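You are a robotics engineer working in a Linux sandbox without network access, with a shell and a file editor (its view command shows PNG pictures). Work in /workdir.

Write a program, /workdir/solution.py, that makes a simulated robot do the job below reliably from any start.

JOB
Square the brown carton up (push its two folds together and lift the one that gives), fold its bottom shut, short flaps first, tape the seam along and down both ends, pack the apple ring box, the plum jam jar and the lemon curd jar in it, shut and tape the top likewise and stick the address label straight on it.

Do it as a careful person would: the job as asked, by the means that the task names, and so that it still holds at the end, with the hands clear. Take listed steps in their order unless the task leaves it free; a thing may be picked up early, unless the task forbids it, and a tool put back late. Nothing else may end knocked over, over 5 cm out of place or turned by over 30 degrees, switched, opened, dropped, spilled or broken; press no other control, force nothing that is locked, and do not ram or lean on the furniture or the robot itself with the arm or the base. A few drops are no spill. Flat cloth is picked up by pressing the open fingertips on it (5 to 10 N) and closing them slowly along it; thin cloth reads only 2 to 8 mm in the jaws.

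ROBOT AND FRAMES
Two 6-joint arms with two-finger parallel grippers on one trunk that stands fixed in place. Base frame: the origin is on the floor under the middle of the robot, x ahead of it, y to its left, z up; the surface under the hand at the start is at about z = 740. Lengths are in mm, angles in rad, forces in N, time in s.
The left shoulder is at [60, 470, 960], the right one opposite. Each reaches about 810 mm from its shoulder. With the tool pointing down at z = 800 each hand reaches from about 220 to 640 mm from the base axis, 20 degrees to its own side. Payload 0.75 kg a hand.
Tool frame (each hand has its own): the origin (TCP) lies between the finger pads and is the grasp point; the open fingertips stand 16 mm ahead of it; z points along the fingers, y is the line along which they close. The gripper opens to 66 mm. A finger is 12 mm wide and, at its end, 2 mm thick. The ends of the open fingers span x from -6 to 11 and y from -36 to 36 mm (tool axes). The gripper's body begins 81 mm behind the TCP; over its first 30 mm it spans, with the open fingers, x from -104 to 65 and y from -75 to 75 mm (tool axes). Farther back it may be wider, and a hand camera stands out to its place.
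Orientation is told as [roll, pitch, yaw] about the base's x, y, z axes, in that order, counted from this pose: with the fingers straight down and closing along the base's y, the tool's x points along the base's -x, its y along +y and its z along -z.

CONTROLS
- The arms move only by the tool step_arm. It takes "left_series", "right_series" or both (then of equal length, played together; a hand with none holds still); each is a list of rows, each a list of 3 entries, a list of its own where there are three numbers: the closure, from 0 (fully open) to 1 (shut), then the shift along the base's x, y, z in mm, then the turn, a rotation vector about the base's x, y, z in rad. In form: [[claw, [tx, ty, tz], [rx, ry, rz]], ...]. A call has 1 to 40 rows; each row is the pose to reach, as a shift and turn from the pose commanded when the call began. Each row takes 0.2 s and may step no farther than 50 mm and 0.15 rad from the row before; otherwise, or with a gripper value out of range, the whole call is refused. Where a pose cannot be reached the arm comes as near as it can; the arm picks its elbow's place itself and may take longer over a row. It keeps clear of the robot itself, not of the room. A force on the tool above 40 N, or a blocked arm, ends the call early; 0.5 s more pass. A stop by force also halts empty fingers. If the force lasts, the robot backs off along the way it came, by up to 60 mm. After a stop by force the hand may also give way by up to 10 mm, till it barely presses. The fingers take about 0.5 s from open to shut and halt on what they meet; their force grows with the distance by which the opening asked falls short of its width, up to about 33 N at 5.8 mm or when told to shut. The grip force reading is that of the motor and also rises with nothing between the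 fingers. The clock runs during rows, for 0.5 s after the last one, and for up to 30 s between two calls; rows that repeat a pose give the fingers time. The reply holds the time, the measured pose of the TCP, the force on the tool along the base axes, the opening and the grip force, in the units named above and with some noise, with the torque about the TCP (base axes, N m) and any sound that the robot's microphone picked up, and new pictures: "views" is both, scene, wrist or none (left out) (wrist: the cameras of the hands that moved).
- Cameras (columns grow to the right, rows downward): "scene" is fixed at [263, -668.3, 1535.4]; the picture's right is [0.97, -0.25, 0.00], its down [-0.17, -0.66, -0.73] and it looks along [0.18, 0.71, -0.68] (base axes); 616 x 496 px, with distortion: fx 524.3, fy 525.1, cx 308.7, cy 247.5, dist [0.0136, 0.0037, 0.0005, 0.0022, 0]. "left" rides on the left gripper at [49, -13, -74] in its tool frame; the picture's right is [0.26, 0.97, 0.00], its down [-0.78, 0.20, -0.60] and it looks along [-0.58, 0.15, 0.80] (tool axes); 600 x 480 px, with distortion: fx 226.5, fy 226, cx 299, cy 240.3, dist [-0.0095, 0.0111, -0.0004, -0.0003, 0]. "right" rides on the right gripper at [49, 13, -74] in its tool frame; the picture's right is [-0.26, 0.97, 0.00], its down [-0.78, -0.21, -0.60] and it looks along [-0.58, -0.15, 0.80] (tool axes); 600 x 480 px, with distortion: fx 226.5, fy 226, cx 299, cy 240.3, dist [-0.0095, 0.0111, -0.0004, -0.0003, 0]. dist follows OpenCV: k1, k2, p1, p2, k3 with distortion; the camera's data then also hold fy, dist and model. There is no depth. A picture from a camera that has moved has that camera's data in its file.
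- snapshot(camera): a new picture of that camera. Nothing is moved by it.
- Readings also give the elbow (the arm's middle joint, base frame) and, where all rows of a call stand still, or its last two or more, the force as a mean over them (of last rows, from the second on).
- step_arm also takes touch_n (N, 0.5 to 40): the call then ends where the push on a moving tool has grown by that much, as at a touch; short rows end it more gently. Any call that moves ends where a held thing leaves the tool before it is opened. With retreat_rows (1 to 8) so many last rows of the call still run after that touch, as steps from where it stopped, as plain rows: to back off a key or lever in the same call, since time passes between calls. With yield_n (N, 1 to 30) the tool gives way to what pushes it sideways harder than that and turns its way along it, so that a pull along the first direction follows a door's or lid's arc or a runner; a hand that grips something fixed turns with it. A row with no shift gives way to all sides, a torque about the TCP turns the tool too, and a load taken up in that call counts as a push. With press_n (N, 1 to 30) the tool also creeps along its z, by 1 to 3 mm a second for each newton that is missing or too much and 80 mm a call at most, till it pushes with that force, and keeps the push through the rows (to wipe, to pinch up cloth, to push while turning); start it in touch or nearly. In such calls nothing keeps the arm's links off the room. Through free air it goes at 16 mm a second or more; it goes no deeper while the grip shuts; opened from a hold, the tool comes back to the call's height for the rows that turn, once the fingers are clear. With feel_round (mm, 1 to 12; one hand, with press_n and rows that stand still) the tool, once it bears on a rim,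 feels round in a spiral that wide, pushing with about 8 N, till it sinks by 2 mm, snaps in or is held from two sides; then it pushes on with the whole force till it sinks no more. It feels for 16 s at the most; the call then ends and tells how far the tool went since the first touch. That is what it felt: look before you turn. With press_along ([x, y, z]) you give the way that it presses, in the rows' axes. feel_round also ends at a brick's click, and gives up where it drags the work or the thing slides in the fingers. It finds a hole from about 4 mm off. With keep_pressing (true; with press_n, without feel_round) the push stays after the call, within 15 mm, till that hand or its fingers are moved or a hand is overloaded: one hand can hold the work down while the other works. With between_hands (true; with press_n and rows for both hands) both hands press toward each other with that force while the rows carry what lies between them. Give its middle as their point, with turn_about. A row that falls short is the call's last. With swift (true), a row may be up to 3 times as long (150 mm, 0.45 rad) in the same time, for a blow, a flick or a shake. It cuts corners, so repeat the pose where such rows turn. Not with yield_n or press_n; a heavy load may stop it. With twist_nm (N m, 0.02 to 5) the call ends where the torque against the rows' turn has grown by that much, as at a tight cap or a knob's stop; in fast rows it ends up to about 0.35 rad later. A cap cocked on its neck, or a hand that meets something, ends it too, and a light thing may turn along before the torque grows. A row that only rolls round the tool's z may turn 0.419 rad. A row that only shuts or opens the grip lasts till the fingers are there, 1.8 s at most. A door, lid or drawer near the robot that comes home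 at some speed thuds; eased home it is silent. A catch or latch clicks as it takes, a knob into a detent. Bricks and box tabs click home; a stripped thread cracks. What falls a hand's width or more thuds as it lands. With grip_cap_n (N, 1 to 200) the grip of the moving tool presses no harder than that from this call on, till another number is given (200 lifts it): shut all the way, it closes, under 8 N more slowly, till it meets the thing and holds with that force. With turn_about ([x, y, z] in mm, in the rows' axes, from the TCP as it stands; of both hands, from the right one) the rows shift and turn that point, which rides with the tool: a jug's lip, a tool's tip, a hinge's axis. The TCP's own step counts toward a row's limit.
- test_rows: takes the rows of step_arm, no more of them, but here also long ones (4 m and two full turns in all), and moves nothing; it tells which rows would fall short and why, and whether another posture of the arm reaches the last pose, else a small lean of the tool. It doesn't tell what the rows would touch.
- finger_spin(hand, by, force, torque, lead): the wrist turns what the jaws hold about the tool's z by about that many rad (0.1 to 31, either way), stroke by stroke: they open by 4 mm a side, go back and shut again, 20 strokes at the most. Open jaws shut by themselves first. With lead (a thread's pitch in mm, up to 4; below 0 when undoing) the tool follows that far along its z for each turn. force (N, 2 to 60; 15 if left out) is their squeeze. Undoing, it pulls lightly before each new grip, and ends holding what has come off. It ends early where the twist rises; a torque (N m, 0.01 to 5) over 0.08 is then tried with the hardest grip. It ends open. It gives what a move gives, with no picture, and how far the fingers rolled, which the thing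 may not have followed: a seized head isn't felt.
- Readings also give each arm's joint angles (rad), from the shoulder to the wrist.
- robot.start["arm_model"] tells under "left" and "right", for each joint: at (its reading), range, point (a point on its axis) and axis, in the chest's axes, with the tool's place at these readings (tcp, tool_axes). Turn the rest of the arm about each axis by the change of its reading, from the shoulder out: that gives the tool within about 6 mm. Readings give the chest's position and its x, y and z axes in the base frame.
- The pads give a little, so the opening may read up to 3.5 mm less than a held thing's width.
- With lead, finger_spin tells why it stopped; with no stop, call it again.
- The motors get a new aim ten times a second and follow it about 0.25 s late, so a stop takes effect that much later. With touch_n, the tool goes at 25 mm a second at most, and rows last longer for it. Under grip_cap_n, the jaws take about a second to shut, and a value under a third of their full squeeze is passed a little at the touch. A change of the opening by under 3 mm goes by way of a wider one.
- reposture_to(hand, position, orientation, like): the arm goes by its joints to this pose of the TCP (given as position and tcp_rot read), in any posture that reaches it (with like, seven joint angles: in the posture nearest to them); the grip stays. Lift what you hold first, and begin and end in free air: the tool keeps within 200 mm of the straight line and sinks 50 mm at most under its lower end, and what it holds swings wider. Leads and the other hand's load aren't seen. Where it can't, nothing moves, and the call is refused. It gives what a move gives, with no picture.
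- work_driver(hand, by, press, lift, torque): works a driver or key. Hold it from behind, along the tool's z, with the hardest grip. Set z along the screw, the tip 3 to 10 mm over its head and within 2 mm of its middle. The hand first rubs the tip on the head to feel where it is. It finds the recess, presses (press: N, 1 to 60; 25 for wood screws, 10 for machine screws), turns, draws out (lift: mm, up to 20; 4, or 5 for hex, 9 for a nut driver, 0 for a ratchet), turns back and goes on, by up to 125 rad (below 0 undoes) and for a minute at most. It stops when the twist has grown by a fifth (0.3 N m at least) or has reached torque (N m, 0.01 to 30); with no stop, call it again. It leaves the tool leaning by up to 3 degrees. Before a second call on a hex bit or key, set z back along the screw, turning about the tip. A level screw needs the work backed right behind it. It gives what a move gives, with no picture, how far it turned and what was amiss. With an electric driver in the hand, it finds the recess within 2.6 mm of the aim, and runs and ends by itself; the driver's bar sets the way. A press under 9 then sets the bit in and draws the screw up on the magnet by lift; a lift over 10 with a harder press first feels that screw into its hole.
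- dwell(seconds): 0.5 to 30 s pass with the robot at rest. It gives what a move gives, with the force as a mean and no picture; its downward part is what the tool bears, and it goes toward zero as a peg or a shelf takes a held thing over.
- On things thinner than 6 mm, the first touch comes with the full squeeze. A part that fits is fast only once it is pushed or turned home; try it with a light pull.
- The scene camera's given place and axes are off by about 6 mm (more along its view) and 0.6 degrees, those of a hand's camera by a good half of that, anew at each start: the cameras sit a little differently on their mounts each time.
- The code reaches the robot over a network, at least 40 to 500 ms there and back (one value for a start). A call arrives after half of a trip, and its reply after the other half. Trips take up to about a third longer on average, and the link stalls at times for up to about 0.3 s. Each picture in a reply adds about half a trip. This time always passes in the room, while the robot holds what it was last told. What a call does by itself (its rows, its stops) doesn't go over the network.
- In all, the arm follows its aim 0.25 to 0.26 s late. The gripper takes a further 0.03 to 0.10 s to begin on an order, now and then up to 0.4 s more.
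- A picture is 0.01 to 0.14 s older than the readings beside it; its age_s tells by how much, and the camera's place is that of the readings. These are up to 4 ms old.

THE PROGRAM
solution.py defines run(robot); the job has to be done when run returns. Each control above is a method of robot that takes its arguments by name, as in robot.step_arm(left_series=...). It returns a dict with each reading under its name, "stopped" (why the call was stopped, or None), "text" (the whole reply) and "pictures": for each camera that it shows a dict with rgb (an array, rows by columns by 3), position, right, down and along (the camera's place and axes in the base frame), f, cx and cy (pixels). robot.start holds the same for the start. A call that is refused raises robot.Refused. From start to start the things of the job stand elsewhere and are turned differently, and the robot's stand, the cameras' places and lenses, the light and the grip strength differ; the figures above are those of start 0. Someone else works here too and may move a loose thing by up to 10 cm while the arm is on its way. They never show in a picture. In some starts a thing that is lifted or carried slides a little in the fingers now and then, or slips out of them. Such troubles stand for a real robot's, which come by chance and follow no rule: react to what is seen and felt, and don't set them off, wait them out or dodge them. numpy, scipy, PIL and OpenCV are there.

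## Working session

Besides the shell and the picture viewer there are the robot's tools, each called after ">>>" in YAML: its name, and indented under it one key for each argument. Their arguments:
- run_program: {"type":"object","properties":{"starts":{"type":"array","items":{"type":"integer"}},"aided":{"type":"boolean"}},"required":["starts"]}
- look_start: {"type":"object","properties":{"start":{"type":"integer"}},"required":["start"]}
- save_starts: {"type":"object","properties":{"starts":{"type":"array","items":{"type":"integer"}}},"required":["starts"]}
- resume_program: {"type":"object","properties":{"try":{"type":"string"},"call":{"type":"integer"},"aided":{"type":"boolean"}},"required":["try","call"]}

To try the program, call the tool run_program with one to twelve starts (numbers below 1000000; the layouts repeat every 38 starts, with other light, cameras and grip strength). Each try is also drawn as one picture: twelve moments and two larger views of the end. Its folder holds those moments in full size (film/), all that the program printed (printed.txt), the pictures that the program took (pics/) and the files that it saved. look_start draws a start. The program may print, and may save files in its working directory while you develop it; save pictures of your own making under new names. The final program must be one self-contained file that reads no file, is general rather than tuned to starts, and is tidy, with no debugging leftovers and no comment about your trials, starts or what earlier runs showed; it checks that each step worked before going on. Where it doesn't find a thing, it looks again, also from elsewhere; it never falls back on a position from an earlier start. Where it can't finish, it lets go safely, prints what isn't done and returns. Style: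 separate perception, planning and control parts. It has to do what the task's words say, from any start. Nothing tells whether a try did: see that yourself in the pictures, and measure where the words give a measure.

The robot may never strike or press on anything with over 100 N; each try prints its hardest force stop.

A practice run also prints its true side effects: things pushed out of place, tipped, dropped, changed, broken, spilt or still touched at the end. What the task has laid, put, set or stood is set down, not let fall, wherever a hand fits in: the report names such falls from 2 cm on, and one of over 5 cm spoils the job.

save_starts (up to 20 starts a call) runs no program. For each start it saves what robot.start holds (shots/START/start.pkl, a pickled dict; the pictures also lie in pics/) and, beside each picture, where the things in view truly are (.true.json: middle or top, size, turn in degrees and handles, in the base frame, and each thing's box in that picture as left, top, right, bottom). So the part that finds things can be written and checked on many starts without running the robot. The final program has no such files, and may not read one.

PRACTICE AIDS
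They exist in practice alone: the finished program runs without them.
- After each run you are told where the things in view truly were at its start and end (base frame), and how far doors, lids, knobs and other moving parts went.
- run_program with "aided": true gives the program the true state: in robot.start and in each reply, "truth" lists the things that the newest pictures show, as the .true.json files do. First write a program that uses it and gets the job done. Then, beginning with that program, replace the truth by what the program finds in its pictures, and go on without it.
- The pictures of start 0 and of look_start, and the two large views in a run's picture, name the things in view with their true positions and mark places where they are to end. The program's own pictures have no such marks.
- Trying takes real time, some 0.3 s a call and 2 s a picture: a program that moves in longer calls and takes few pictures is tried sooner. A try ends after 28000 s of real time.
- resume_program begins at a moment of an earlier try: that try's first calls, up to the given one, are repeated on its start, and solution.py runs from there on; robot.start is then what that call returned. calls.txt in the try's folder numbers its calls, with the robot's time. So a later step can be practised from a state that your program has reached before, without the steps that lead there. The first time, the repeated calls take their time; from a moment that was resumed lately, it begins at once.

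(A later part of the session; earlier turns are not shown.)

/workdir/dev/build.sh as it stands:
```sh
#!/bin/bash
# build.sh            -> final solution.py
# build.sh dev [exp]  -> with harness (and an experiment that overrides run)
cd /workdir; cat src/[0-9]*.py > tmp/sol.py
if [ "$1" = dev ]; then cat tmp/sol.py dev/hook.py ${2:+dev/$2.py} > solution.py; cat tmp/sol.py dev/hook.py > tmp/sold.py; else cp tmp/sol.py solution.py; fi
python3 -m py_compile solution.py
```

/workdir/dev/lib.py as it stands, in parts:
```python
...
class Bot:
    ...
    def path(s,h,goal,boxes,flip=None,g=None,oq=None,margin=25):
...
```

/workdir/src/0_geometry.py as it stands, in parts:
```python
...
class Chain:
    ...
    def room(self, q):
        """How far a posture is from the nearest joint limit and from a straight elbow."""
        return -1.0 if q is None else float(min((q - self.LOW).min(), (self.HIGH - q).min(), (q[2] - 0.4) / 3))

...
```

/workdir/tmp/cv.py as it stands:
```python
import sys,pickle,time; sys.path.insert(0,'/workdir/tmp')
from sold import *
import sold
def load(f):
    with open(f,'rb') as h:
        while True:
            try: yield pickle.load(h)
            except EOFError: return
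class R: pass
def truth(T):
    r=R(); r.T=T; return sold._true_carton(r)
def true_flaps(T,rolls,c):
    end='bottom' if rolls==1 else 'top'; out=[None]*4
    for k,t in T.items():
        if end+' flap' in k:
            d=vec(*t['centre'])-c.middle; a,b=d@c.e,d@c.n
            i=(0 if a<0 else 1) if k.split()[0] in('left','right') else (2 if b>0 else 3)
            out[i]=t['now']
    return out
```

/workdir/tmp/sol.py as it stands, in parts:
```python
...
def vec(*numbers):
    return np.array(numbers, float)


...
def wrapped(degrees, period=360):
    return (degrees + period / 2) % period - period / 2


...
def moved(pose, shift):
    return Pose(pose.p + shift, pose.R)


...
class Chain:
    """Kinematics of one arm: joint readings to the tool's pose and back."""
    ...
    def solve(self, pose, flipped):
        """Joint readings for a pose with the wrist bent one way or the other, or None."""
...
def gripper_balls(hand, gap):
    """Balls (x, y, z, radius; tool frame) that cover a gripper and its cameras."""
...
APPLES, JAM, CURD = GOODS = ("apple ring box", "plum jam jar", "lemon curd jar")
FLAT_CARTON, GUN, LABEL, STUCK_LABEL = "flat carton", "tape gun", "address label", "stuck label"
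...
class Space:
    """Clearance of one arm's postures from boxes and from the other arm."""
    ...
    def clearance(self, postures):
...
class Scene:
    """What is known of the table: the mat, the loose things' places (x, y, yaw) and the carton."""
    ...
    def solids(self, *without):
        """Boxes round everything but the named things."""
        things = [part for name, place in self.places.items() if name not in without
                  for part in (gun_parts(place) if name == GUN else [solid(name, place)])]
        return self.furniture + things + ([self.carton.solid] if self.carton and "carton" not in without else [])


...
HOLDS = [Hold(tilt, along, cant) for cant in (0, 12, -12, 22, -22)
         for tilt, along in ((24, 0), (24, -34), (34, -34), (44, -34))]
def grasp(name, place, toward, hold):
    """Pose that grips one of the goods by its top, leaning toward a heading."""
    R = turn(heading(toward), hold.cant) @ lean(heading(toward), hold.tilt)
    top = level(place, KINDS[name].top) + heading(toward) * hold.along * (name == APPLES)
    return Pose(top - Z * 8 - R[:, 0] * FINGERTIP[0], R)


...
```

>>> resume_program:
  try: "072_start52"
  call: 118
  aided: true

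```text
start 52: the program ran to its end; ended at 371 s after 71 calls; force stops 0; side effects: pc carton back bottom is still touched; pc carton front bottom is still touched; picture: runs/074_start52/film.png
truly, at the start (base frame, mm): brown carton middle [310.0, -99.0, 744.0], turned -86.0 degrees; apple ring box middle [557.0, 120.0, 771.0], turned -4.0 degrees; brown carton inside top [268.0, -102.0, 825.0], turned -86.0 degrees; plum jam jar middle [385.0, 111.0, 775.0], turned -140.0 degrees; lemon curd jar middle [293.0, 236.0, 775.0], turned 172.0 degrees; address label middle [431.0, 233.0, 815.0], turned -74.0 degrees; brown carton left wall middle [308.0, -74.0, 750.0], turned to 2.0 degrees (shut 90.0, open 0.0); brown carton left bottom flap middle [223.0, -80.0, 750.0], turned to 0.0 degrees (shut 90.0, open 0.0); brown carton front bottom flap middle [221.0, -105.0, 744.0], turned to 0.0 degrees (shut 90.0, open 0.0); brown carton left top flap middle [393.0, -68.0, 750.0], turned to 0.0 degrees (shut 90.0, open 0.0); brown carton front top flap middle [398.0, -93.0, 744.0], turned to 0.0 degrees (shut 90.0, open 0.0); brown carton back wall middle [321.0, -259.0, 753.0], turned to 178.0 degrees (shut 90.0, open 0.0); brown carton back bottom flap middle [233.0, -265.0, 753.0], turned to 0.0 degrees (shut 90.0, open 0.0); label feeder middle [456.0, 240.0, 777.0], turned -74.0 degrees; brown carton back top flap middle [410.0, -252.0, 753.0], turned to 0.0 degrees (shut 90.0, open 0.0); brown carton right wall middle [323.0, -284.0, 747.0], turned to 2.0 degrees (shut 90.0, open 0.0)
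truly, at the end (base frame, mm): brown carton middle [384.0, -36.0, 871.0], turned 161.0 degrees; apple ring box middle [557.0, 120.0, 771.0], turned -4.0 degrees; brown carton inside top [357.0, -113.0, 913.0], turned 161.0 degrees; plum jam jar middle [385.0, 111.0, 775.0], turned -140.0 degrees; lemon curd jar middle [293.0, 236.0, 775.0], turned 172.0 degrees; address label middle [431.0, 233.0, 815.0], turned -74.0 degrees; brown carton right bottom flap middle [291.0, -92.0, 915.0], turned to 90.0 degrees (shut 90.0, open 0.0); brown carton front bottom flap middle [371.0, -75.0, 919.0], turned to 90.3 degrees (shut 90.0, open 0.0); brown carton back bottom flap middle [338.0, -150.0, 919.0], turned to 90.3 degrees (shut 90.0, open 0.0); brown carton right wall middle [253.0, -77.0, 871.0], turned to 87.7 degrees (shut 90.0, open 0.0); brown carton left bottom flap middle [417.0, -133.0, 915.0], turned to 90.0 degrees (shut 90.0, open 0.0); brown carton back wall middle [324.0, -189.0, 871.0], turned to 92.3 degrees (shut 90.0, open 0.0); brown carton right top flap middle [253.0, -77.0, 786.0], turned to 0.2 degrees (shut 90.0, open 0.0); brown carton left wall middle [455.0, -148.0, 871.0], turned to 87.7 degrees (shut 90.0, open 0.0); brown carton front top flap middle [383.0, -39.0, 782.0], turned to 3.5 degrees (shut 90.0, open 0.0); brown carton back top flap middle [325.0, -186.0, 782.0], turned to 4.0 degrees (shut 90.0, open 0.0)
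truly, parts that move: brown carton left wall turns from 90 (shut) to 0 (open) degrees: 2 at the start, 2 to 135 on the way, 87.7 at the end; brown carton left bottom flap turns from 90 (shut) to 0 (open) degrees: 0 at the start, 0 to 113.4 on the way, 90 at the end; brown carton front bottom flap turns from 90 (shut) to 0 (open) degrees: 0 at the start, 0 to 90.3 on the way, 90.3 at the end; brown carton left top flap turns from 90 (shut) to 0 (open) degrees: 0 at the start, 0 to 0 on the way, 0 at the end; brown carton front top flap turns from 90 (shut) to 0 (open) degrees: 0 at the start, -0.8 to 7.9 on the way, 3.5 at the end; brown carton back wall turns from 90 (shut) to 0 (open) degrees: 178 at the start, 45 to 178 on the way, 92.3 at the end; brown carton back bottom flap turns from 90 (shut) to 0 (open) degrees: 0 at the start, -1.6 to 90.3 on the way, 90.3 at the end; brown carton back top flap turns from 90 (shut) to 0 (open) degrees: 0 at the start, -0.2 to 5.4 on the way, 4 at the end
stop at 5 #189
```

```bash
cd /workdir; W=170 tmp/L 074_start52 '> fold_left' | head -24; cat tmp/a6.out
```

```text
 > fold_left_flap #153 t=310
 carton #157 24 [361 -117 -19 -1] moved [-13 3 -1] err [ 7.6 -3.9  0.4] share 0.58 n 192 (1, (103, 103, 0, 0), O) lb=112 rb=99
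 #158 fold_left_:2184 l[379 2 965] m[1 -0 1] F[-1 1 1] g64 r[363 -144 893] m[7 1 12] F[1 0 4] g66
 #159 fold_left_:2189 l[371 -15 966] m[5 5 0] F[-3 7 0] g64 r[363 -144 893] m[7 1 12] F[1 -2 4] g66
 #160 fold_left_:2189 l[370 -28 966] m[0 0 -2] F[-3 8 2] g64 r[364 -145 893] m[6 2 13] F[2 -3 4] g66
 #161 fold_left_:2189 l[366 -44 959] m[-2 -0 -2] F[-2 7 4] g64 r[365 -146 893] m[6 3 13] F[2 -2 5] g65
 carton #164 24 [362 -120 -19 -1] moved [1 -3 -0] err [ 7.  -2.   0.1] share 0.56 n 216 (1, (103, 103, None, 0), O) fb=27 lb=113 rb=99 bt=3
 #165 fold_left_:2189 l[366 -48 937] m[-0 1 -5] F[1 0 7] g64 r[364 -146 892] m[6 3 13] F[1 -1 3] g66
 #166 fold_left_:2189 l[365 -50 921] m[0 2 -4] F[2 0 10] g65 r[365 -145 892] m[6 2 13] F[1 -2 2] g66
 #167 fold_left_:2194 l[366 -48 896] m[-0 -0 4] F[1 -2 10] g65 r[357 -163 1004] m[6 -4 1] F[0 0 -2] g66
 #168 fold_left_:2198 l[366 -46 896] m[-1 -2 1] F[1 -1 8] g65 r[357 -163 1005] m[6 -4 1] F[0 1 -3] g66
 < fold_left_flap  [355 -112 871 -19 90] fb=90 lb=90 rb=90 bt=3 ft=4
 > fold_right_flap #168 t=336
 carton #172 24 [358 -115 -19 -1] moved [-4 5 1] err [ 3.  -4.4  0.7] share 0.65 n 178 (1, (None, None, 93, 0), O) fb=90 lb=90 rb=90 ft=5
 #173 fold_right:2213 l[366 -46 896] m[-1 -3 1] F[-0 -2 7] g65 r[321 -218 982] m[2 -2 3] F[-3 -2 -1] g40
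 #174 fold_right:2213 l[366 -46 896] m[-1 -3 1] F[1 -1 6] g65 r[329 -200 983] m[0 -0 -0] F[-3 -3 0] g40
 #175 fold_right:2213 l[367 -45 896] m[-2 -4 1] F[-0 2 9] g65 r[337 -187 976] m[-2 4 2] F[-4 -7 -0] g40
 #176 fold_right:2213 l[369 -43 896] m[-4 -6 2] F[-0 3 10] g65 r[342 -172 971] m[-3 2 -3] F[-4 -7 4] g40
 #177 fold_right:2213 l[369 -43 896] m[-4 -6 2] F[0 1 8] g65 r[346 -157 960] m[-3 -2 -5] F[-1 -4 6] g40
 #178 fold_right:2215 l[369 -43 896] m[-4 -6 1] F[2 -2 7] g65 r[347 -150 942] m[-1 -2 -3] F[4 1 12] g40
 #179 fold_right:2215 l[367 -44 896] m[-2 -4 1] F[1 -1 7] g64 r[347 -148 926] m[-1 -1 -1] F[2 0 13] g40
 < fold_right_flap  [356 -109 871 -19 90] bb=90 fb=90 lb=90 rb=90 bt=2 ft=6
 > hand_over #179 t=355
 carton #182 24 [359 -113 -19 -1] moved [1 2 -0] err [ 3.5 -3.9  0.7] share 0.64 n 183 (1, S, O) bb=90 fb=90 lb=90 rb=90 bt=2 ft=6
072/46 537 plum jam jar [49.  0.]
072/51 318 tape gun [182. 179.]
{'tape ': [117, 1, 20], 'flat ': [76, 0, 0], 'addre': [76, 0, 1], 'apple': [87, 0, 0], 'plum ': [73, 1, 0], 'lemon': [102, 0, 0]}
```

>>> resume_program:
  try: "072_start61"
  call: 88
  aided: true

```text
start 61: the program ran to its end; ended at 469 s after 150 calls; force stops 0; side effects: pc carton back bottom is still touched; pc carton front bottom is still touched; picture: runs/075_start61/film.png
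truly, at the start (base frame, mm): brown carton middle [522.0, -217.0, 744.0], turned -90.0 degrees; apple ring box middle [599.0, -63.0, 772.0], turned 172.0 degrees; brown carton inside top [480.0, -217.0, 825.0], turned -90.0 degrees; plum jam jar middle [540.0, 155.0, 775.0], turned -87.0 degrees; lemon curd jar middle [399.0, 158.0, 775.0], turned -88.0 degrees; address label middle [632.0, 88.0, 815.0], turned -90.0 degrees; brown carton left bottom flap middle [437.0, -192.0, 750.0], turned to 0.0 degrees (shut 90.0, open 0.0); brown carton front bottom flap middle [433.0, -217.0, 744.0], turned to 0.0 degrees (shut 90.0, open 0.0); brown carton back bottom flap middle [433.0, -377.0, 753.0], turned to 0.0 degrees (shut 90.0, open 0.0); brown carton right bottom flap middle [437.0, -402.0, 747.0], turned to -0.0 degrees (shut 90.0, open 0.0); brown carton left wall middle [522.0, -192.0, 750.0], turned to 2.0 degrees (shut 90.0, open 0.0); brown carton back wall middle [522.0, -377.0, 753.0], turned to 178.0 degrees (shut 90.0, open 0.0); brown carton right wall middle [522.0, -402.0, 747.0], turned to 2.0 degrees (shut 90.0, open 0.0); label feeder middle [658.0, 88.0, 777.0], turned -90.0 degrees; brown carton left top flap middle [607.0, -192.0, 750.0], turned to 0.0 degrees (shut 90.0, open 0.0); brown carton front top flap middle [611.0, -217.0, 744.0], turned to 0.0 degrees (shut 90.0, open 0.0)
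truly, at the end (base frame, mm): brown carton middle [433.0, -49.0, 870.0], turned 156.0 degrees; apple ring box middle [467.0, 130.0, 771.0], turned -91.0 degrees; brown carton inside top [399.0, -123.0, 912.0], turned 156.0 degrees; plum jam jar middle [540.0, 155.0, 775.0], turned -87.0 degrees; address label middle [632.0, 88.0, 815.0], turned -90.0 degrees; brown carton right bottom flap middle [335.0, -96.0, 914.0], turned to 90.0 degrees (shut 90.0, open 0.0); brown carton front bottom flap middle [416.0, -86.0, 918.0], turned to 90.3 degrees (shut 90.0, open 0.0); brown carton back bottom flap middle [376.0, -158.0, 918.0], turned to 90.3 degrees (shut 90.0, open 0.0); brown carton right wall middle [299.0, -79.0, 869.0], turned to 87.6 degrees (shut 90.0, open 0.0); brown carton left bottom flap middle [457.0, -147.0, 915.0], turned to 90.0 degrees (shut 90.0, open 0.0); brown carton back wall middle [360.0, -196.0, 871.0], turned to 92.4 degrees (shut 90.0, open 0.0); brown carton left wall middle [494.0, -166.0, 871.0], turned to 87.6 degrees (shut 90.0, open 0.0); brown carton right top flap middle [300.0, -79.0, 784.0], turned to 0.2 degrees (shut 90.0, open 0.0); brown carton front top flap middle [432.0, -53.0, 781.0], turned to 5.5 degrees (shut 90.0, open 0.0); brown carton back top flap middle [362.0, -193.0, 782.0], turned to 5.7 degrees (shut 90.0, open 0.0); brown carton left top flap middle [495.0, -167.0, 787.0], turned to 0.0 degrees (shut 90.0, open 0.0)
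truly, parts that move: brown carton left bottom flap turns from 90 (shut) to 0 (open) degrees: 0 at the start, 0 to 114 on the way, 90 at the end; brown carton front bottom flap turns from 90 (shut) to 0 (open) degrees: 0 at the start, -0.2 to 90.3 on the way, 90.3 at the end; brown carton back bottom flap turns from 90 (shut) to 0 (open) degrees: 0 at the start, -4.3 to 90.3 on the way, 90.3 at the end; brown carton right bottom flap turns from 90 (shut) to 0 (open) degrees: -0 at the start, -0 to 105.7 on the way, 90 at the end; brown carton left wall turns from 90 (shut) to 0 (open) degrees: 2 at the start, 2 to 135 on the way, 87.6 at the end; brown carton back wall turns from 90 (shut) to 0 (open) degrees: 178 at the start, 45 to 178 on the way, 92.4 at the end; brown carton right wall turns from 90 (shut) to 0 (open) degrees: 2 at the start, 2 to 135 on the way, 87.6 at the end; brown carton left top flap turns from 90 (shut) to 0 (open) degrees: 0 at the start, 0 to 0 on the way, 0 at the end
stop at 5 #238
```

```bash
cd /workdir; W=150 tmp/L 075_start61 '> lift_fold' | head -22; cat tmp/fs2.sh; (OMP_NUM_THREADS=1 N=1 nohup python3 dev/sim.py $(seq 0 2 37) > tmp/simA.out 2>&1 &) ; (OMP_NUM_THREADS=1 N=1 nohup python3 dev/sim.py $(seq 1 2 37) > tmp/simB.out 2>&1 &)
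```

```text
 > lift_fold #119 t=259 [441 -189 -92] 6.8 16
 #120 lift_fold:2009 l[448 14 761] m[-2 0 -0] F[-4 4 2] g40 r[435 -386 761] m[0 -0 1] F[-3 0 2] g40
 #121 lift_fold:2010 l[448 8 740] m[-2 -0 -4] F[-6 10 8] g40 r[436 -382 748] m[-1 1 1] F[-3 1 2] g40
 #122 settle:1436 l[448 8 740] m[-2 -0 -4] F[-7 9 7] g40 r[435 -382 747] m[0 0 2] F[4 -0 -3] g40
 #123 settle:1436 l[448 7 740] m[-2 0 -4] F[-6 8 7] g40 r[436 -381 750] m[-1 -1 -1] F[4 -2 -3] g40
 #124 lift_fold:2012 l[450 6 741] m[-4 -1 -4] F[-6 14 6] g40 r[434 -374 750] m[1 -1 -1] F[4 -10 -2] g40
 #125 lift_fold:2017 l[451 5 741] m[-6 -1 -4] F[-3 15 4] g40 r[433 -371 776] m[3 -4 -2] F[4 -13 -3] g40
 #126 lift_fold:2017 l[451 5 741] m[-6 -1 -4] F[-2 19 7] g40 r[433 -363 805] m[3 -9 -4] F[4 -15 1] g40
 < lift_fold  [444 -182 776 89 1] lw=20
 #127 squeeze:1971 l[445 7 743] m[1 -0 8] F[9 0 -4] g40 r[433 -347 832] m[3 -7 -4] F[-1 -9 2] g40
 #128 squeeze:1971 l[445 4 777] m[1 -2 7] F[2 5 -3] g40 r[435 -367 786] m[1 -5 -2] F[1 -5 2] g40
 #129 squeeze:1971 l[445 -9 815] m[0 0 5] F[2 5 -1] g40 r[434 -362 808] m[2 -3 -2] F[1 -8 -1] g40
 #130 squeeze:1971 l[444 -18 833] m[1 1 2] F[6 2 -0] g40 r[435 -329 856] m[2 -6 -4] F[0 -6 0] g40
 #131 squeeze:1971 l[440 -55 882] m[5 4 -1] F[8 -2 1] g40 r[435 -296 882] m[2 -9 -5] F[-0 -3 0] g39
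 #132 squeeze:1971 l[443 -94 914] m[0 -1 2] F[-4 14 2] g40 r[436 -251 899] m[3 -3 -0] F[-3 -9 -1] g40
 #133 squeeze:1971 l[443 -94 929] m[0 -0 8] F[2 9 -2] g40 r[435 -251 916] m[4 -2 2] F[-1 -9 -5] g40
 #134 squeeze:1971 l[406 78 933] m[3 1 3] F[5 5 -2] g40 r[403 -79 917] m[6 -1 1] F[-5 -11 -1] g40
 #135 squeeze:1971 l[406 79 915] m[2 1 2] F[3 9 2] g40 r[403 -78 898] m[5 -2 -0] F[-1 -8 0] g40
 #136 squeeze:1971 l[402 42 931] m[7 4 2] F[-3 4 0] g40 r[403 -124 878] m[5 -7 -3] F[1 0 0] g40
 #137 squeeze:1971 l[405 20 939] m[4 1 3] F[-1 2 -0] g40 r[404 -171 835] m[4 -4 -2] F[0 -0 1] g40
 #138 squeeze:1971 l[410 11 945] m[-2 -0 1] F[-1 0 1] g40 r[407 -191 801] m[1 -1 -1] F[1 0 1] g40
 #139 square_up:2000 l[410 10 945] m[-2 1 0] F[-0 1 1] g40 r[408 -226 801] m[0 -1 -1] F[3 2 -3] g40
cat "$@" | sed 's/\. */ /g; s/ \(arms:-7\|l-room:2\|l-cart:-12\|.-cart:-4\|r-cart:-14\|l-cart:-29\|l-room:-1\)@[a-z_:0-9]*//g; s/ r-room:-[0-9]*@roll_to:[0-9]*//; s/pics=.*cpu=/c/; s/ [a-z]-[a-z ]*:[012]@[a-z_:0-9]*//g; s/:[0-9][0-9][0-9][0-9]//g; s/  */ /g; s/\[ /[/g; s/ \]/]/g' | cut -c1-${W:-260}
```

>>> resume_program:
  try: "072_start46"
  call: 171
  aided: true

```text
start 46: the program ran to its end; ended at 545 s after 71 calls; force stops 0; side effects: pc carton back bottom is still touched; pc carton front bottom is still touched; picture: runs/076_start46/film.png
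truly, at the start (base frame, mm): brown carton middle [507.0, -126.0, 744.0], turned -107.0 degrees; apple ring box middle [399.0, 90.0, 771.0], turned 47.0 degrees; brown carton inside top [467.0, -114.0, 825.0], turned -107.0 degrees; plum jam jar middle [368.0, 217.0, 775.0], turned -157.0 degrees; lemon curd jar middle [288.0, 28.0, 776.0], turned -69.0 degrees; address label middle [559.0, 118.0, 815.0], turned -82.0 degrees; brown carton back bottom flap middle [376.0, -253.0, 753.0], turned to 0.0 degrees (shut 90.0, open 0.0); brown carton front bottom flap middle [422.0, -100.0, 744.0], turned to 0.0 degrees (shut 90.0, open 0.0); brown carton left bottom flap middle [433.0, -77.0, 750.0], turned to 0.0 degrees (shut 90.0, open 0.0); brown carton back wall middle [461.0, -279.0, 753.0], turned to 178.0 degrees (shut 90.0, open 0.0); brown carton left wall middle [514.0, -102.0, 750.0], turned to 2.0 degrees (shut 90.0, open 0.0); brown carton back top flap middle [546.0, -304.0, 753.0], turned to 0.0 degrees (shut 90.0, open 0.0); brown carton front top flap middle [592.0, -151.0, 744.0], turned to 0.0 degrees (shut 90.0, open 0.0); brown carton left top flap middle [596.0, -126.0, 750.0], turned to 0.0 degrees (shut 90.0, open 0.0); blue tape gun middle [453.0, -519.0, 769.0], turned 17.0 degrees; label feeder middle [585.0, 122.0, 777.0], turned -82.0 degrees
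truly, at the end (base frame, mm): brown carton middle [395.0, -31.0, 871.0], turned 159.0 degrees; apple ring box middle [285.0, 151.0, 771.0], turned 90.0 degrees; brown carton inside top [365.0, -107.0, 913.0], turned 159.0 degrees; plum jam jar middle [368.0, 217.0, 775.0], turned -157.0 degrees; lemon curd jar middle [368.0, 136.0, 775.0], turned -69.0 degrees; address label middle [559.0, 118.0, 815.0], turned -82.0 degrees; brown carton right bottom flap middle [302.0, -83.0, 915.0], turned to 90.0 degrees (shut 90.0, open 0.0); brown carton front bottom flap middle [380.0, -69.0, 919.0], turned to 90.3 degrees (shut 90.0, open 0.0); brown carton back bottom flap middle [348.0, -145.0, 919.0], turned to 90.3 degrees (shut 90.0, open 0.0); brown carton right wall middle [264.0, -68.0, 871.0], turned to 89.0 degrees (shut 90.0, open 0.0); brown carton left bottom flap middle [426.0, -130.0, 915.0], turned to 90.0 degrees (shut 90.0, open 0.0); brown carton back wall middle [333.0, -182.0, 871.0], turned to 91.0 degrees (shut 90.0, open 0.0); brown carton left wall middle [463.0, -145.0, 871.0], turned to 89.0 degrees (shut 90.0, open 0.0); brown carton right top flap middle [264.0, -68.0, 786.0], turned to 0.2 degrees (shut 90.0, open 0.0); brown carton front top flap middle [393.0, -34.0, 782.0], turned to 4.6 degrees (shut 90.0, open 0.0); brown carton back top flap middle [334.0, -179.0, 782.0], turned to 4.8 degrees (shut 90.0, open 0.0)
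truly, parts that move: brown carton back bottom flap turns from 90 (shut) to 0 (open) degrees: 0 at the start, -2.7 to 90.3 on the way, 90.3 at the end; brown carton front bottom flap turns from 90 (shut) to 0 (open) degrees: 0 at the start, -0.9 to 90.3 on the way, 90.3 at the end; brown carton left bottom flap turns from 90 (shut) to 0 (open) degrees: 0 at the start, 0 to 112.6 on the way, 90 at the end; brown carton back wall turns from 90 (shut) to 0 (open) degrees: 178 at the start, 45 to 178 on the way, 91 at the end; brown carton left wall turns from 90 (shut) to 0 (open) degrees: 2 at the start, 2 to 135 on the way, 89 at the end; brown carton back top flap turns from 90 (shut) to 0 (open) degrees: 0 at the start, -0.3 to 4.8 on the way, 4.8 at the end; brown carton front top flap turns from 90 (shut) to 0 (open) degrees: 0 at the start, -0.5 to 10.4 on the way, 4.6 at the end; brown carton left top flap turns from 90 (shut) to 0 (open) degrees: 0 at the start, 0 to 0 on the way, 0 at the end
stop at 5 #242
```

```bash
cd /workdir; sleep 240; W=170 sh tmp/fs2.sh tmp/simA.out tmp/simB.out; pgrep -f dev/sim.py | wc -l
```

```text
0 ok t=1098 c32 r-plat:-4@travel flat[466 -94 -89]>[400 -142 -89] lemo[309 197 20]>[311 54 0]l0 appl[408 199 -69]>[311 66 -90]l0
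2 ok t=1143 c35 r-plat:-4@travel l-apple:-1@leave_walls flat[445 -230 -106]>[380 -214 -98]-45 plum[327 144 47]>[315 54 0]l0 appl[487 88 -7]>[315 54 0]l4 lemo[599 82 8]>[3
4 ok t=1075 c30 r-leaf:-8@put_gun_back r-plat:-4@travel l-apple:-7@clamp appl[427 75 -90]>[315 54 0]l0 lemo[345 197 -24]>[315 54 0]l0
6 ok t=1158 c33 l-addre:-6@fold_left_flap l-plum :-1@clamp r-plat:-4@travel appl[543 11 -41]>[630 150 -60]l0 flat[367 -255 -73]>[380 -250 -82]-45 lemo[334 175 -3]>[310 54
8 ok t=1211 c42 r-plat:-4@travel appl[399 90 47]>[323 114 0]l0 lemo[288 28 -69]>[283 186 0]l0 flat[484 -203 -107]>[400 -178 -98]-30 appl[323 114 0]>[303 66 -90]l0 lemo[28
10 ok t=1107 c30 r-leaf:-11@put_gun_back r-plat:-4@travel plum[333 234 -9]>[303 54 0]l0 lemo[422 258 -57]>[303 54 0]l0 appl[358 375 -63]>[303 66 -90]l0
12 ok t=1103 c31 l-plum :-6@clamp r-plat:-4@travel l-apple:-2@clamp flat[404 -244 -90]>[380 -238 -90] lemo[364 158 61]>[327 54 0]l0 appl[468 92 87]>[327 66 -90]l0
14 ok t=1142 c35 r-plat:-4@travel l-leaf:-24@transfer plum[385 110 40]>[270 150 0]l0 flat[316 -179 -86]>[360 -130 -86] lemo[293 236 -9]>[310 54 0]l0 appl[557 119 -4]>[310
16 ok t=1140 c37 r-plat:-4@travel l-plum :-15@clamp appl[552 19 3]>[471 150 -60]l2 flat[474 -252 -85]>[380 -238 -85] lemo[384 128 80]>[331 54 0]l0 appl[471 150 -60]>[331 
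18 ok t=1133 c39 r-plat:-4@travel plum[439 55 -76]>[343 114 0]l0 flat[457 -223 -84]>[460 -190 -84] lemo[442 186 65]>[343 54 0]l0 appl[597 48 -21]>[343 66 -90]l1
20 ok t=1168 c43 r-plat:-4@travel appl[419 73 -3]>[270 210 60]l1 flat[430 -202 -107]>[400 -166 -98]-75 lemo[329 145 89]>[310 54 0]l0 plum[427 154 -1]>[310 54 0]l0 appl[27
22 ok t=1080 c33 r-plat:-4@travel flat[469 -128 -80]>[440 -130 -98]-30 appl[452 211 8]>[319 66 -90]l0 lemo[303 273 40]>[319 54 0]l0
24 ok t=1145 c39 r-plat:-4@travel flat[365 -130 -89]>[380 -58 -98]-75 lemo[286 241 68]>[310 54 0]l0 appl[395 256 -85]>[310 54 -30]l0 plum[504 176 -47]>[310 54 0]l0
26 ok t=1207 c43 r-plat:-4@travel l-addre:-5@fold_left_flap appl[374 108 80]>[330 138 -30]l1 lemo[284 69 68]>[410 186 0]l0 flat[337 -234 -102]>[380 -166 -102] appl[330 13
28 ok t=1212 c49 r-plat:-4@travel l-addre:-15@fold_left_flap appl[318 18 -76]>[311 114 0]l0 plum[543 17 63]>[271 186 0]l0 flat[486 -259 -66]>[400 -202 -82]-45 appl[311 11
30 ok t=1116 c34 l-plum :-1@clamp r-plat:-4@travel l-apple:-3@clamp l-addre:-21@transfer flat[416 -257 -100]>[400 -226 -90]-45 lemo[418 152 -73]>[303 54 0]l0 appl[494 55 
32 ok t=1124 c33 r-plat:-4@travel l-plum :-10@leave_walls flat[440 -233 -100]>[380 -214 -100] lemo[356 179 40]>[307 54 0]l0 plum[444 78 -3]>[307 54 0]l0 appl[581 86 -5]>[
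34 ok t=1129 c34 r-plat:-4@travel flat[446 -151 -76]>[440 -94 -76] lemo[324 212 -67]>[347 54 0]l0 plum[429 223 39]>[347 54 0]l0 appl[631 118 -1]>[347 66 -90]l15
36 ok t=1130 c29 r-plat:-4@travel flat[415 -165 -82]>[400 -130 -82] plum[371 259 -71]>[335 54 0]l0 appl[491 197 -78]>[335 66 -90]l0 lemo[632 130 72]>[335 54 0]l0
1 ok t=1139 c33 r-plat:-4@travel l-leaf:-20@transfer flat[380 -179 -94]>[380 -166 -94] lemo[355 160 -49]>[310 54 0]l0 plum[293 258 -62]>[310 54 0]l0 appl[561 125 14]>[310
3 ok t=1127 c39 r-plat:-4@travel appl[453 57 2]>[563 78 0]l1 flat[428 -223 -77]>[380 -154 -77] lemo[421 177 35]>[303 54 0]l0 appl[563 78 0]>[303 66 -90]l1
5 ok t=1113 c30 r-plat:-4@travel lemo[416 266 -53]>[315 54 0]l0 appl[516 167 -13]>[315 54 0]l0 plum[309 331 65]>[315 54 0]l0
7 ok t=1207 c42 r-plat:-4@travel lemo[328 61 -16]>[355 150 0]l0 appl[372 -45 4]>[335 78 0]l1 flat[422 -314 -76]>[400 -250 -76] appl[335 78 0]>[335 54 0]l1 lemo[355 150 0]
9 ok t=1108 c30 r-plat:-4@travel lemo[307 194 69]>[311 54 0]l0 plum[413 193 11]>[311 54 0]l0 appl[557 87 -64]>[311 54 -30]l0
11 ok t=1148 c33 r-plat:-4@travel flat[421 -210 -78]>[380 -214 -98]-45 appl[394 123 89]>[315 54 0]l0 lemo[324 212 2]>[315 54 0]l0 plum[486 209 -48]>[315 54 0]l0
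13 ok t=1140 c33 r-plat:-4@travel l-apple:-2@leave_walls flat[424 -212 -119]>[400 -202 -98]-45 appl[409 88 3]>[319 54 0]l0 lemo[375 177 -22]>[319 54 0]l0 plum[569 77 -81]
15 ok t=1114 c32 l-lemon:-1@clamp r-plat:-4@travel l-plum :-15@clamp lemo[329 23 -33]>[319 102 0]l0 flat[452 -257 -100]>[400 -226 -90]-45 appl[410 172 -7]>[319 66 -90]l0
17 ok t=1193 c59 r-plat:-4@travel appl[443 53 8]>[295 150 -90]l0 plum[303 -45 -4]>[495 78 0]l0 flat[498 -248 -79]>[400 -190 -79] appl[295 150 -90]>[315 66 -90]l0 lemo[423
19 ok t=1107 c33 r-plat:-4@travel flat[421 -239 -95]>[400 -214 -95] lemo[432 147 -69]>[303 54 0]l0 plum[307 254 14]>[303 54 0]l0
21 ok t=1113 c31 r-plat:-4@travel plum[339 157 -22]>[315 54 0]l0 lemo[360 254 26]>[315 54 0]l0 appl[512 133 -2]>[315 66 -90]l4
23 FAIL make room for the carton: the apple ring box cannot be moved out of the way @make_room t=14 c7 
25 ok t=1137 c36 r-plat:-4@travel flat[482 -183 -76]>[400 -130 -76] lemo[447 130 87]>[343 54 0]l0 plum[410 206 12]>[343 54 0]l0 appl[615 114 1]>[343 66 -90]l6
27 ok t=1125 c43 r-plat:-4@travel appl[394 198 -36]>[327 210 30]l0 flat[376 -112 -92]>[380 -70 -92] appl[327 210 30]>[307 66 -90]l0 lemo[309 315 37]>[307 54 0]l0 plum[451
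29 ok t=1131 c37 r-plat:-4@travel flat[422 -197 -90]>[380 -190 -90] appl[322 160 -19]>[311 54 -30]l0 plum[492 54 -28]>[311 54 0]l0 lemo[596 71 -59]>[311 54 0]l2
31 ok t=1100 c36 r-leaf:-5@put_gun_back r-plat:-4@travel l-addre:-1@transfer flat[465 -228 -83]>[420 -214 -83] lemo[358 167 -46]>[335 54 0]l0 appl[627 71 0]>[335 66 -90]l
33 ok t=1110 c40 l-plum :-1@clamp r-plat:-4@travel l-apple:-7@clamp flat[441 -228 -76]>[360 -250 -90]-45 lemo[422 126 -45]>[307 54 0]l0 appl[453 34 0]>[307 66 -90]l0
35 ok t=1130 c35 r-plat:-4@travel l-lemon:-2@leave_walls flat[482 -177 -83]>[380 -154 -83] lemo[453 112 10]>[327 54 0]l0 plum[412 213 -84]>[327 54 0]l0 appl[656 109 -88]>
37 ok t=1138 c33 r-plat:-4@travel flat[406 -229 -84]>[400 -214 -84] plum[430 141 87]>[307 54 0]l0 appl[385 250 77]>[307 66 -90]l0 lemo[616 58 -39]>[307 54 0]l2
0
```

```bash
cd /workdir; W=150 tmp/L 072_start61 '> move' | head -24; cat > tmp/a7.py <<'E'
from cv import *
L=pickle.load(open('/workdir/data/layouts.pkl','rb')); print(L[23])
E
cd tmp; python3 a7.py; grep -n "layouts" ../dev/sim.py | head
```

```text
 > move #44 t=118 
 > transfer #44 t=118 right apple ring box -7.534756669691785  
 find #48 apple ring box [594 -62 -8] err [-4.7  1.4  0.4] true [599 -63 172 772 2]
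 #49 reach_for:1784 l[160 148 1038] m[-1 -2 1] F[0 1 0] g66 r[575 -60 815] m[-1 1 -1] F[-2 -1 2] g66
 #50 settle:1426 l[160 148 1038] m[-1 -1 0] F[1 1 1] g66 r[573 -58 815] m[0 -0 -0] F[-4 -4 1] g66
 find #52 apple ring box [594 -62 -8] err [-4.8  1.   0.2] true [599 -63 172 772 2]
 #53 transfer:1802 l[160 147 1038] m[-1 -1 0] F[1 1 -1] g66 r[573 -57 785] m[1 -2 -1] F[-5 -6 3] g66
 #54 transfer:1803 l[160 147 1038] m[-1 -1 0] F[0 1 -0] g66 r[573 -56 785] m[0 -2 -1] F[-4 -7 1] g48
 #55 transfer:1808 l[160 147 1038] m[-1 -1 0] F[1 1 0] g66 r[571 -58 807] m[2 -1 7] F[4 4 -4] g48
 #56 carry:1836 l[160 147 1038] m[-1 -1 0] F[-0 2 -0] g66 r[461 107 818] m[-0 -2 -4] F[1 1 0] g48
 #57 settle:1426 l[160 147 1038] m[-1 -1 0] F[0 1 0] g66 r[460 106 813] m[1 -1 1] F[4 4 -1] g48
 #58 set_down:1825 l[160 147 1038] m[-1 -1 0] F[0 -0 -0] g66 r[462 108 786] m[-1 -3 -2] F[1 1 0] g48
 #59 set_down:1826 l[160 147 1038] m[-1 -1 0] F[0 -1 -1] g66 r[461 107 784] m[0 -2 0] F[-7 -5 2] g66
 < transfer True [522 -297 748 -90 0] lw=2
 #60 move:1850 l[160 147 1038] m[-1 -1 0] F[-1 0 0] g66 r[460 105 847] m[1 -0 7] F[1 1 -3] g66
 find #62 apple ring box [465 128 -91] err [-4.5 -3.3 -0.4] true [469 131 -91 771 0]
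 < move  [522 -297 748 -90 0] lw=2
 > look_round #62 t=156
 find #67 flat carton [517 -296 -90] err [-5.4  1.1  0. ] true [522 -297 -90 744 0]
 find #67 tape gun [550 -607 11] err [-0.7  0.7  0.8] true [551 -608 10 769 0]
 find #67 address label [627 88 0] err [-4.8  0.1  0.1] true [632 88 0 815 0]
 find #67 plum jam jar [534 153 0] err [-5.8 -1.9  0. ] true [540 155 -87 775 0]
 find #67 lemon curd jar [394 154 0] err [-5.3 -3.5  0. ] true [399 158 -88 775 0]
 find #67 apple ring box [464 131 -91] err [-4.9 -0.  -0.4] true [469 131 -91 771 0]
({'apple ring box': {'name': 'apple ring box', 'centre': [599.0, -63.0, 772.0], 'size': [115.0, 50.0, 62.0], 'yaw': 172.0, 'tilt': 2, 'foot_top_z': [740.0, 804.0]}, 'brown carton inside': {'name': 'brown carton inside', 'top': [480.0, -217.0, 825.0], 'size': [198.0, 148.0], 'yaw': -90.0}, 'plum jam jar': {'name': 'plum jam jar', 'centre': [540.0, 155.0, 775.0], 'size': [54.0, 54.0, 70.0], 'yaw': -87.0, 'tilt': 0, 'foot_top_z': [740.0, 810.0]}, 'lemon curd jar': {'name': 'lemon curd jar', 'centre': [399.0, 158.0, 775.0], 'size': [54.0, 54.0, 70.0], 'yaw': -88.0, 'tilt': 0, 'foot_top_z': [740.0, 810.0]}, 'address label': {'name': 'address label', 'centre': [632.0, 88.0, 815.0], 'size': [76.0, 114.0, 0.0], 'yaw': -90.0, 'tilt': 0, 'foot_top_z': [814.0, 816.0]}, 'brown carton left bottom flap': {'name': 'brown carton left bottom flap', 'centre': [437.0, -192.0, 750.0], 'handles': [[405.0, -218.0, 751.0]], 'moves': 'turns', 'axis': [0.0, -1.0, 0.03], 'pivot': [478.0, -192.0, 750.0], 'now': 0.0, 'shut_open': [90.0, 0.0]}, 'brown carton front bottom flap': {'name': 'brown carton front bottom flap', 'centre': [433.0, -217.0, 744.0], 'handles': [[401.0, -183.0, 744.0]], 'moves': 'turns', 'axis': [0.0, 1.0, 0.0], 'pivot': [474.0, -217.0, 744.0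], 'now': 0.0, 'shut_open': [90.0, 0.0]}, 'brown carton left wall': {'name': 'brown carton left wall', 'centre': [522.0, -192.0, 750.0], 'moves': 'turns', 'axis': [-1.0, 0.0, 0.0], 'pivot': [522.0, -272.0, 751.0], 'now': 2.0, 'shut_open': [90.0, 0.0]}, 'brown carton back bottom flap': {'name': 'brown carton back bottom flap', 'centre': [433.0, -377.0, 753.0], 'handles': [[401.0, -411.0, 753.0]], 'moves': 'turns', 'axis': [0.0, -1.0, 0.0], 'pivot': [474.0, -377.0, 753.0], 'now': 0.0, 'shut_open': [90.0, 0.0]}, 'brown carton right bottom flap': {'name': 'brown carton right bottom flap', 'centre': [437.0, -402.0, 747.0], 'handles': [[405.0, -376.0, 746.0]], 'moves': 'turns', 'axis': [0.0, 1.0, -0.03], 'pivot': [478.0, -402.0, 747.0], 'now': -0.0, 'shut_open': [90.0, 0.0]}, 'brown carton left top flap': {'name': 'brown carton left top flap', 'centre': [607.0, -192.0, 750.0], 'handles': [[639.0, -192.0, 750.0]], 'moves': 'turns', 'axis': [0.0, 1.0, -0.03], 'pivot': [566.0, -192.0, 750.0], 'now': 0.0, 'shut_open': [90.0, 0.0]}, 'brown carton back wall': {'name': 'brown carton back wall', 'centre': [522.0, -377.0, 753.0], 'moves': 'turns', 'axis': [-1.0, 0.0, 0.0], 'pivot': [522.0, -482.0, 751.0], 'now': 178.0, 'shut_open': [90.0, 0.0]}, 'brown carton front top flap': {'name': 'brown carton front top flap', 'centre': [611.0, -217.0, 744.0], 'handles': [[643.0, -217.0, 744.0]], 'moves': 'turns', 'axis': [0.0, -1.0, 0.0], 'pivot': [570.0, -217.0, 744.0], 'now': 0.0, 'shut_open': [90.0, 0.0]}, 'brown carton right wall': {'name': 'brown carton right wall', 'centre': [522.0, -402.0, 747.0], 'moves': 'turns', 'axis': [-1.0, 0.0, 0.0], 'pivot': [522.0, -322.0, 745.0], 'now': 2.0, 'shut_open': [90.0, 0.0]}, 'inside': {'name': 'brown carton inside', 'top': [480.0, -217.0, 825.0], 'size':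 [198.0, 148.0], 'yaw': -90.0}, 'left bottom flap': {'name': 'brown carton left bottom flap', 'centre': [437.0, -192.0, 750.0], 'handles': [[405.0, -218.0, 751.0]], 'moves': 'turns', 'axis': [0.0, -1.0, 0.03], 'pivot': [478.0, -192.0, 750.0], 'now': 0.0, 'shut_open': [90.0, 0.0]}, 'front bottom flap': {'name': 'brown carton front bottom flap', 'centre': [433.0, -217.0, 744.0], 'handles': [[401.0, -183.0, 744.0]], 'moves': 'turns', 'axis': [0.0, 1.0, 0.0], 'pivot': [474.0, -217.0, 744.0], 'now': 0.0, 'shut_open': [90.0, 0.0]}, 'left wall': {'name': 'brown carton left wall', 'centre': [522.0, -192.0, 750.0], 'moves': 'turns', 'axis': [-1.0, 0.0, 0.0], 'pivot': [522.0, -272.0, 751.0], 'now': 2.0, 'shut_open': [90.0, 0.0]}, 'back bottom flap': {'name': 'brown carton back bottom flap', 'centre': [433.0, -377.0, 753.0], 'handles': [[401.0, -411.0, 753.0]], 'moves': 'turns', 'axis': [0.0, -1.0, 0.0], 'pivot': [474.0, -377.0, 753.0], 'now': 0.0, 'shut_open': [90.0, 0.0]}, 'right bottom flap': {'name': 'brown carton right bottom flap', 'centre': [437.0, -402.0, 747.0], 'handles': [[405.0, -376.0, 746.0]], 'moves': 'turns', 'axis': [0.0, 1.0, -0.03], 'pivot': [478.0, -402.0, 747.0], 'now': -0.0, 'shut_open': [90.0, 0.0]}, 'left top flap': {'name': 'brown carton left top flap', 'centre': [607.0, -192.0, 750.0], 'handles': [[639.0, -192.0, 750.0]], 'moves': 'turns', 'axis': [0.0, 1.0, -0.03], 'pivot': [566.0, -192.0, 750.0], 'now': 0.0, 'shut_open': [90.0, 0.0]}, 'back wall': {'name': 'brown carton back wall', 'centre': [522.0, -377.0, 753.0], 'moves': 'turns', 'axis': [-1.0, 0.0, 0.0], 'pivot': [522.0, -482.0, 751.0], 'now': 178.0, 'shut_open': [90.0, 0.0]}, 'front top flap': {'name': 'brown carton front top flap', 'centre': [611.0, -217.0, 744.0], 'handles': [[643.0, -217.0, 744.0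]], 'moves': 'turns', 'axis': [0.0, -1.0, 0.0], 'pivot': [570.0, -217.0, 744.0], 'now': 0.0, 'shut_open': [90.0, 0.0]}, 'right wall': {'name': 'brown carton right wall', 'centre': [522.0, -402.0, 747.0], 'moves': 'turns', 'axis': [-1.0, 0.0, 0.0], 'pivot': [522.0, -322.0, 745.0], 'now': 2.0, 'shut_open': [90.0, 0.0]}, 'blue tape gun': {'name': 'blue tape gun', 'centre': [551.0, -608.0, 769.0], 'size': [307.0, 125.0, 58.0], 'yaw': 10.0, 'tilt': 0, 'foot_top_z': [740.0, 798.0], 'handles': [[462.0, -641.0, 769.0]]}, 'right top flap': {'name': 'brown carton right top flap', 'centre': [607.0, -402.0, 747.0], 'handles': [[639.0, -402.0, 747.0]], 'moves': 'turns', 'axis': [0.0, -1.0, 0.03], 'pivot': [566.0, -402.0, 747.0], 'now': -0.0, 'shut_open': [90.0, 0.0]}, 'back top flap': {'name': 'brown carton back top flap', 'centre': [611.0, -377.0, 753.0], 'handles': [[643.0, -377.0, 753.0]], 'moves': 'turns', 'axis': [0.0, 1.0, 0.0], 'pivot': [570.0, -377.0, 753.0], 'now': 0.0, 'shut_open': [90.0, 0.0]}, 'yellow t-shirt': {'name': 'yellow t-shirt', 'centre': [571.0, -924.0, 770.0], 'corners': [[490.0, -865.0, 790.0], [540.0, -1049.0, 758.0], [675.0, -954.0, 742.0], [631.0, -845.0, 775.0]], 'top_z': 818.0}, 'label feeder': {'name': 'label feeder', 'centre': [658.0, 88.0, 777.0], 'size': [120.0, 118.0, 75.0], 'yaw': -90.0, 'tilt': 0, 'foot_top_z': [740.0, 815.0]}, 'brown carton': {'name': 'brown carton', 'centre': [522.0, -217.0, 744.0], 'size': [210.0, 96.0, 4.0], 'yaw': -90.0, 'tilt': 0, 'foot_top_z': [742.0, 745.0]}}, array([ 544., -284.,    0.]))
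1:"""offline kinematic dry run of the whole job over layouts: python3 dev/sim.py [layouts] ; V=1 verbose"""
6:W=pickle.load(open('/workdir/data/layouts.pkl','rb')); VERB=int(os.environ.get('V',0))
```

```bash
cd /workdir; sed -i 's|(q\[2\] - 0.4) / 3))|(q[2] - 0.2) / 4.5))|' src/0_geometry.py; dev/build.sh dev x3; B=1 N=1 python3 dev/sim.py 23 17 2>&1 | cut -c1-600
```

```text
23 FAIL make room for the carton: the apple ring box cannot be moved out of the way @make_room:1923 
17 ok l:clamp=31 l:leave_walls=31 r:carry=25 r:tour=31
```

```bash
cd /workdir; grep -n "4.5))" src/0_geometry.py; cat dev/sim.py | cut -c1-220
```

```text
193:        return -1.0 if q is None else float(min((q - self.LOW).min(), (self.HIGH - q).min(), (q[2] - 0.2) / 4.5))
"""offline kinematic dry run of the whole job over layouts: python3 dev/sim.py [layouts] ; V=1 verbose"""
import sys,os,traceback; sys.path.insert(0,'/workdir/tmp')
import sol as S, pickle, numpy as np, time
from sol import *
np.set_printoptions(precision=0,suppress=True,linewidth=200)
W=pickle.load(open('/workdir/data/layouts.pkl','rb')); VERB=int(os.environ.get('V',0))
class Robot:
    class Refused(Exception): pass
    def reposture_to(s,**k): s.jumps+=1; raise s.Refused()
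def where():
    return '/'.join('%s:%d'%(f.name,f.lineno) for f in traceback.extract_stack() if f.filename.endswith('sol.py') and f.lineno>JOB0)[-60:]
JOB0=[i for i,l in enumerate(open('/workdir/tmp/sol.py')) if l.startswith('class Job')][0]
BEND={}
def dry(n,jit=0):
    BEND.clear()
    T,m=W[n]; r=Robot(); r.jumps=0; r.start=pickle.load(open(f'/workdir/shots/{n}/start.pkl','rb')); j=Job(r); b=j.body; clock=[0,0]; low={}; notes=[]; rng=np.random.default_rng(jit)
    def send(rows):
        k=len(next(iter(rows.values()))); clock[0]+=.2*k+.8; Q={h:np.array([x.goal for x in rows[h]]) if h in rows else np.tile(a.goal,(k,1)) for h,a in b.arms.items()}
        B={h:a.chain.balls(Q[h],a.shape(rows[h][-1].closure if h in rows else None)) for h,a in b.arms.items()}
        d=(np.linalg.norm(B[LEFT][0][:,:,None]-B[RIGHT][0][:,None],axis=3)-B[LEFT][1][:,None]-B[RIGHT][1]).min(); D={'arms':d}
        for h in rows:
            a=b.arms[h]; P,rad=B[h]; keep=np.r_[np.ones(10,bool),a.shape()[:,2]<-20] ; keep[28:]=False
            D[h[0]+'-plat']=Space(a.chain,a.shape(),[]).clearance(Q[h]).min()-8
            if j.scene:
                D[h[0]+'-leaf']=(distances(P,j.scene.furniture[2])-rad).min()
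                D[h[0]+'-table']=(distances(P,j.scene.furniture[0])-rad)[:,keep].min()
                for nm,pl in j.scene.places.items():
                    if nm!=FLAT_CARTON and not(nm==GUN and (j.in_hand or 'gun' in where())) and not(nm in GOODS and ('transfer' in where() or 'reach_for' in where())) and not (nm==LABEL and 'label' in where()): D[h[0]+'-
                c=j.scene.carton
                if c and c.rolls and 'fold' not in where() and 'put_in' not in where(): D[h[0]+'-cart']=(distances(P,c.solid)-rad)[:,keep].min()
            bend=np.degrees(Q[h][:,2].min())-11.3; w=where().split('/'); kk=h[0]+':'+(w[-2] if 'travel' in w[-1] else w[-1]).split(':')[0]; BEND[kk]=min(BEND.get(kk,999),bend)
            if 'travel' not in where(): D[h[0]+'-room']=min(min(a.chain.room(q),abs(q[4])-.17) for q in Q[h])*100-1
            a.command,a.closure,a.goal,a.way,a.push=rows[h][-1]; a.q=a.goal; a.gap=66*(1-a.closure)
            if a.closure==1 and (('transfer' in where() or 'reach_for' in where()) or len(a.held)): a.gap=48 if j.in_hand is None else 22
        if 'roll_along' in where() or 'roll_to' in where(): b.sounds.append('rip')
        if VERB>1: print(where(),{k:round(v) for k,v in D.items() if v<20},*[np.degrees(Q[h][-1]) for h in rows])
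        for k,v in D.items():
            if v<3 and v<low.get(k,(99,))[0]: low[k]=(v,where().split('/')[-1])
    b.send=send
    def req(c,t):
        if 'no free' in t or 'reach' in t or 'cannot' in t or 'no room' in t: REQ(c,t)
    S.require=req
    lf=j.lift_fold
    def survey():
        R_=np.random.default_rng(n+100*jit)
        j.scene=sc=Scene(level(T.get('mat',m),0))
        for nm in GOODS+(LABEL,): sc.places[nm]=vec(*T[nm]['centre'][:2],wrapped(T[nm]['yaw']+90*(nm==LABEL),180))
        g=T.get('blue tape gun',dict(centre=[m[0]+R_.uniform(0,75),m[1]-R_.uniform(305,350)],yaw=R_.uniform(-5,23))); sc.places[GUN]=vec(*g['centre'][:2],g['yaw'])
        c=T.get('brown carton',dict(centre=[m[0]-10,m[1]+70,0],yaw=-100)); sc.places[FLAT_CARTON]=vec(*(vec(*c['centre'])+heading(c['yaw'])*80)[:2],c['yaw'])
        j.rest(j.right); j.rest(j.left)
    j.survey=survey
    def look(*a,**k): clock[1]+=2; return 0
    def lookc(*a,**k):
        clock[1]+=3; c=j.scene.carton
        if jit and 'centre' in where() and 'reach' not in where() and norm(c[:3]-j.scene.spot(c.rolls))<1: d=rng.uniform(-1,1,3)*(16,16,5); j.scene.carton=c._replace(x=c.x+d[0],y=c.y+d[1],yaw=c.yaw+d[2])
        return 0
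    S.seam_is_taped=lambda *a:True; j.pictures=lambda *a:[]; j.look_again=look; j.look_at_carton=lookc; j.look_at_gun=lambda:True; j.find_near=lambda *a:None; j.search=lambda *a:None; b.snapshot=lambda n:None; S.find=lam
    for nm in('move','slide_flat_carton'):
        def wrap(f,nm=nm):
            def g(*a):
                p=dict(j.scene.places); f(*a); k=a[0].name if nm=='move' else FLAT_CARTON; notes.append('%s%s>%s%s'%(k[:4],p[k],j.scene.places[k],a[0].hand[0]+str(HOLDS.index(a[0].hold)) if nm=='move' else str(a[1] or ''
            return g
        setattr(j,nm,wrap(getattr(j,nm)))
    t0=time.time(); res='ok'
    for what,step in j.steps():
        if VERB: print('==',what,int(clock[0]))
        try: step()
        except Trouble as e: res='FAIL %s: %s @%s'%(what,e,'/'.join('%s:%d'%(f.name,f.lineno) for f in traceback.extract_tb(e.__traceback__) if f.lineno>JOB0)); break
    if os.environ.get('B'): return print(n,res,' '.join('%s=%d'%kv for kv in BEND.items() if kv[1]<32),flush=True)
    print(n,res,'t=%d pics=%d jumps=%d cpu=%d'%(*clock,r.jumps,time.time()-t0),' '.join('%s:%d@%s'%(k,*v) for k,v in low.items()),*(notes if os.environ.get('N') else ()),flush=True)
REQ=S.require
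for n in list(map(int,sys.argv[1:])) or range(38): dry(n,int(os.environ.get('J',0)))
```

```bash
cd /workdir/tmp; cat > a8.py <<'E'
import sys; sys.path.insert(0,'/workdir/tmp')
from sol import *
import pickle
np.set_printoptions(precision=0,suppress=True)
T,m=pickle.load(open('/workdir/data/layouts.pkl','rb'))[23]
sc=Scene(m)
for nm in GOODS+(LABEL,): sc.places[nm]=vec(*T[nm]['centre'][:2],wrapped(T[nm]['yaw']+90*(nm==LABEL),180))
sc.places[FLAT_CARTON]=vec(522,-297,-90)
for hand in HANDS:
    ch=Chain(hand); sp=Space(ch,gripper_balls(hand,66),sc.solids(APPLES))
    for hold in HOLDS[:8]:
        for tw in (0,180):
            p=grasp(APPLES,sc.places[APPLES],sc.places[APPLES][2]+tw,hold)
            qs=[ch.solve(moved(p,Z*z),False) for z in (0,35,70)]
            if all(q is not None for q in qs): print(hand,hold,tw,[round(np.degrees(q[2])-11.3) for q in qs],[round(q[4],2) for q in qs],sp.clearance(np.array(qs)))
E
python3 a8.py
```

```text
right Hold(tilt=34, along=-34, cant=0) 0 [32, 31, 29] [np.float64(1.01), np.float64(1.06), np.float64(1.13)] [30. 42. 61.]
right Hold(tilt=44, along=-34, cant=0) 0 [41, 41, 40] [np.float64(0.9), np.float64(0.94), np.float64(0.99)] [31. 42. 61.]
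right Hold(tilt=24, along=0, cant=12) 0 [23, 21, 17] [np.float64(0.97), np.float64(1.04), np.float64(1.13)] [24. 51. 67.]
right Hold(tilt=24, along=-34, cant=12) 0 [39, 38, 35] [np.float64(0.84), np.float64(0.91), np.float64(0.99)] [27. 47. 64.]
right Hold(tilt=34, along=-34, cant=12) 0 [47, 47, 45] [np.float64(0.7), np.float64(0.76), np.float64(0.82)] [27. 47. 65.]
right Hold(tilt=44, along=-34, cant=12) 0 [53, 53, 52] [np.float64(0.66), np.float64(0.69), np.float64(0.74)] [28. 47. 66.]
```

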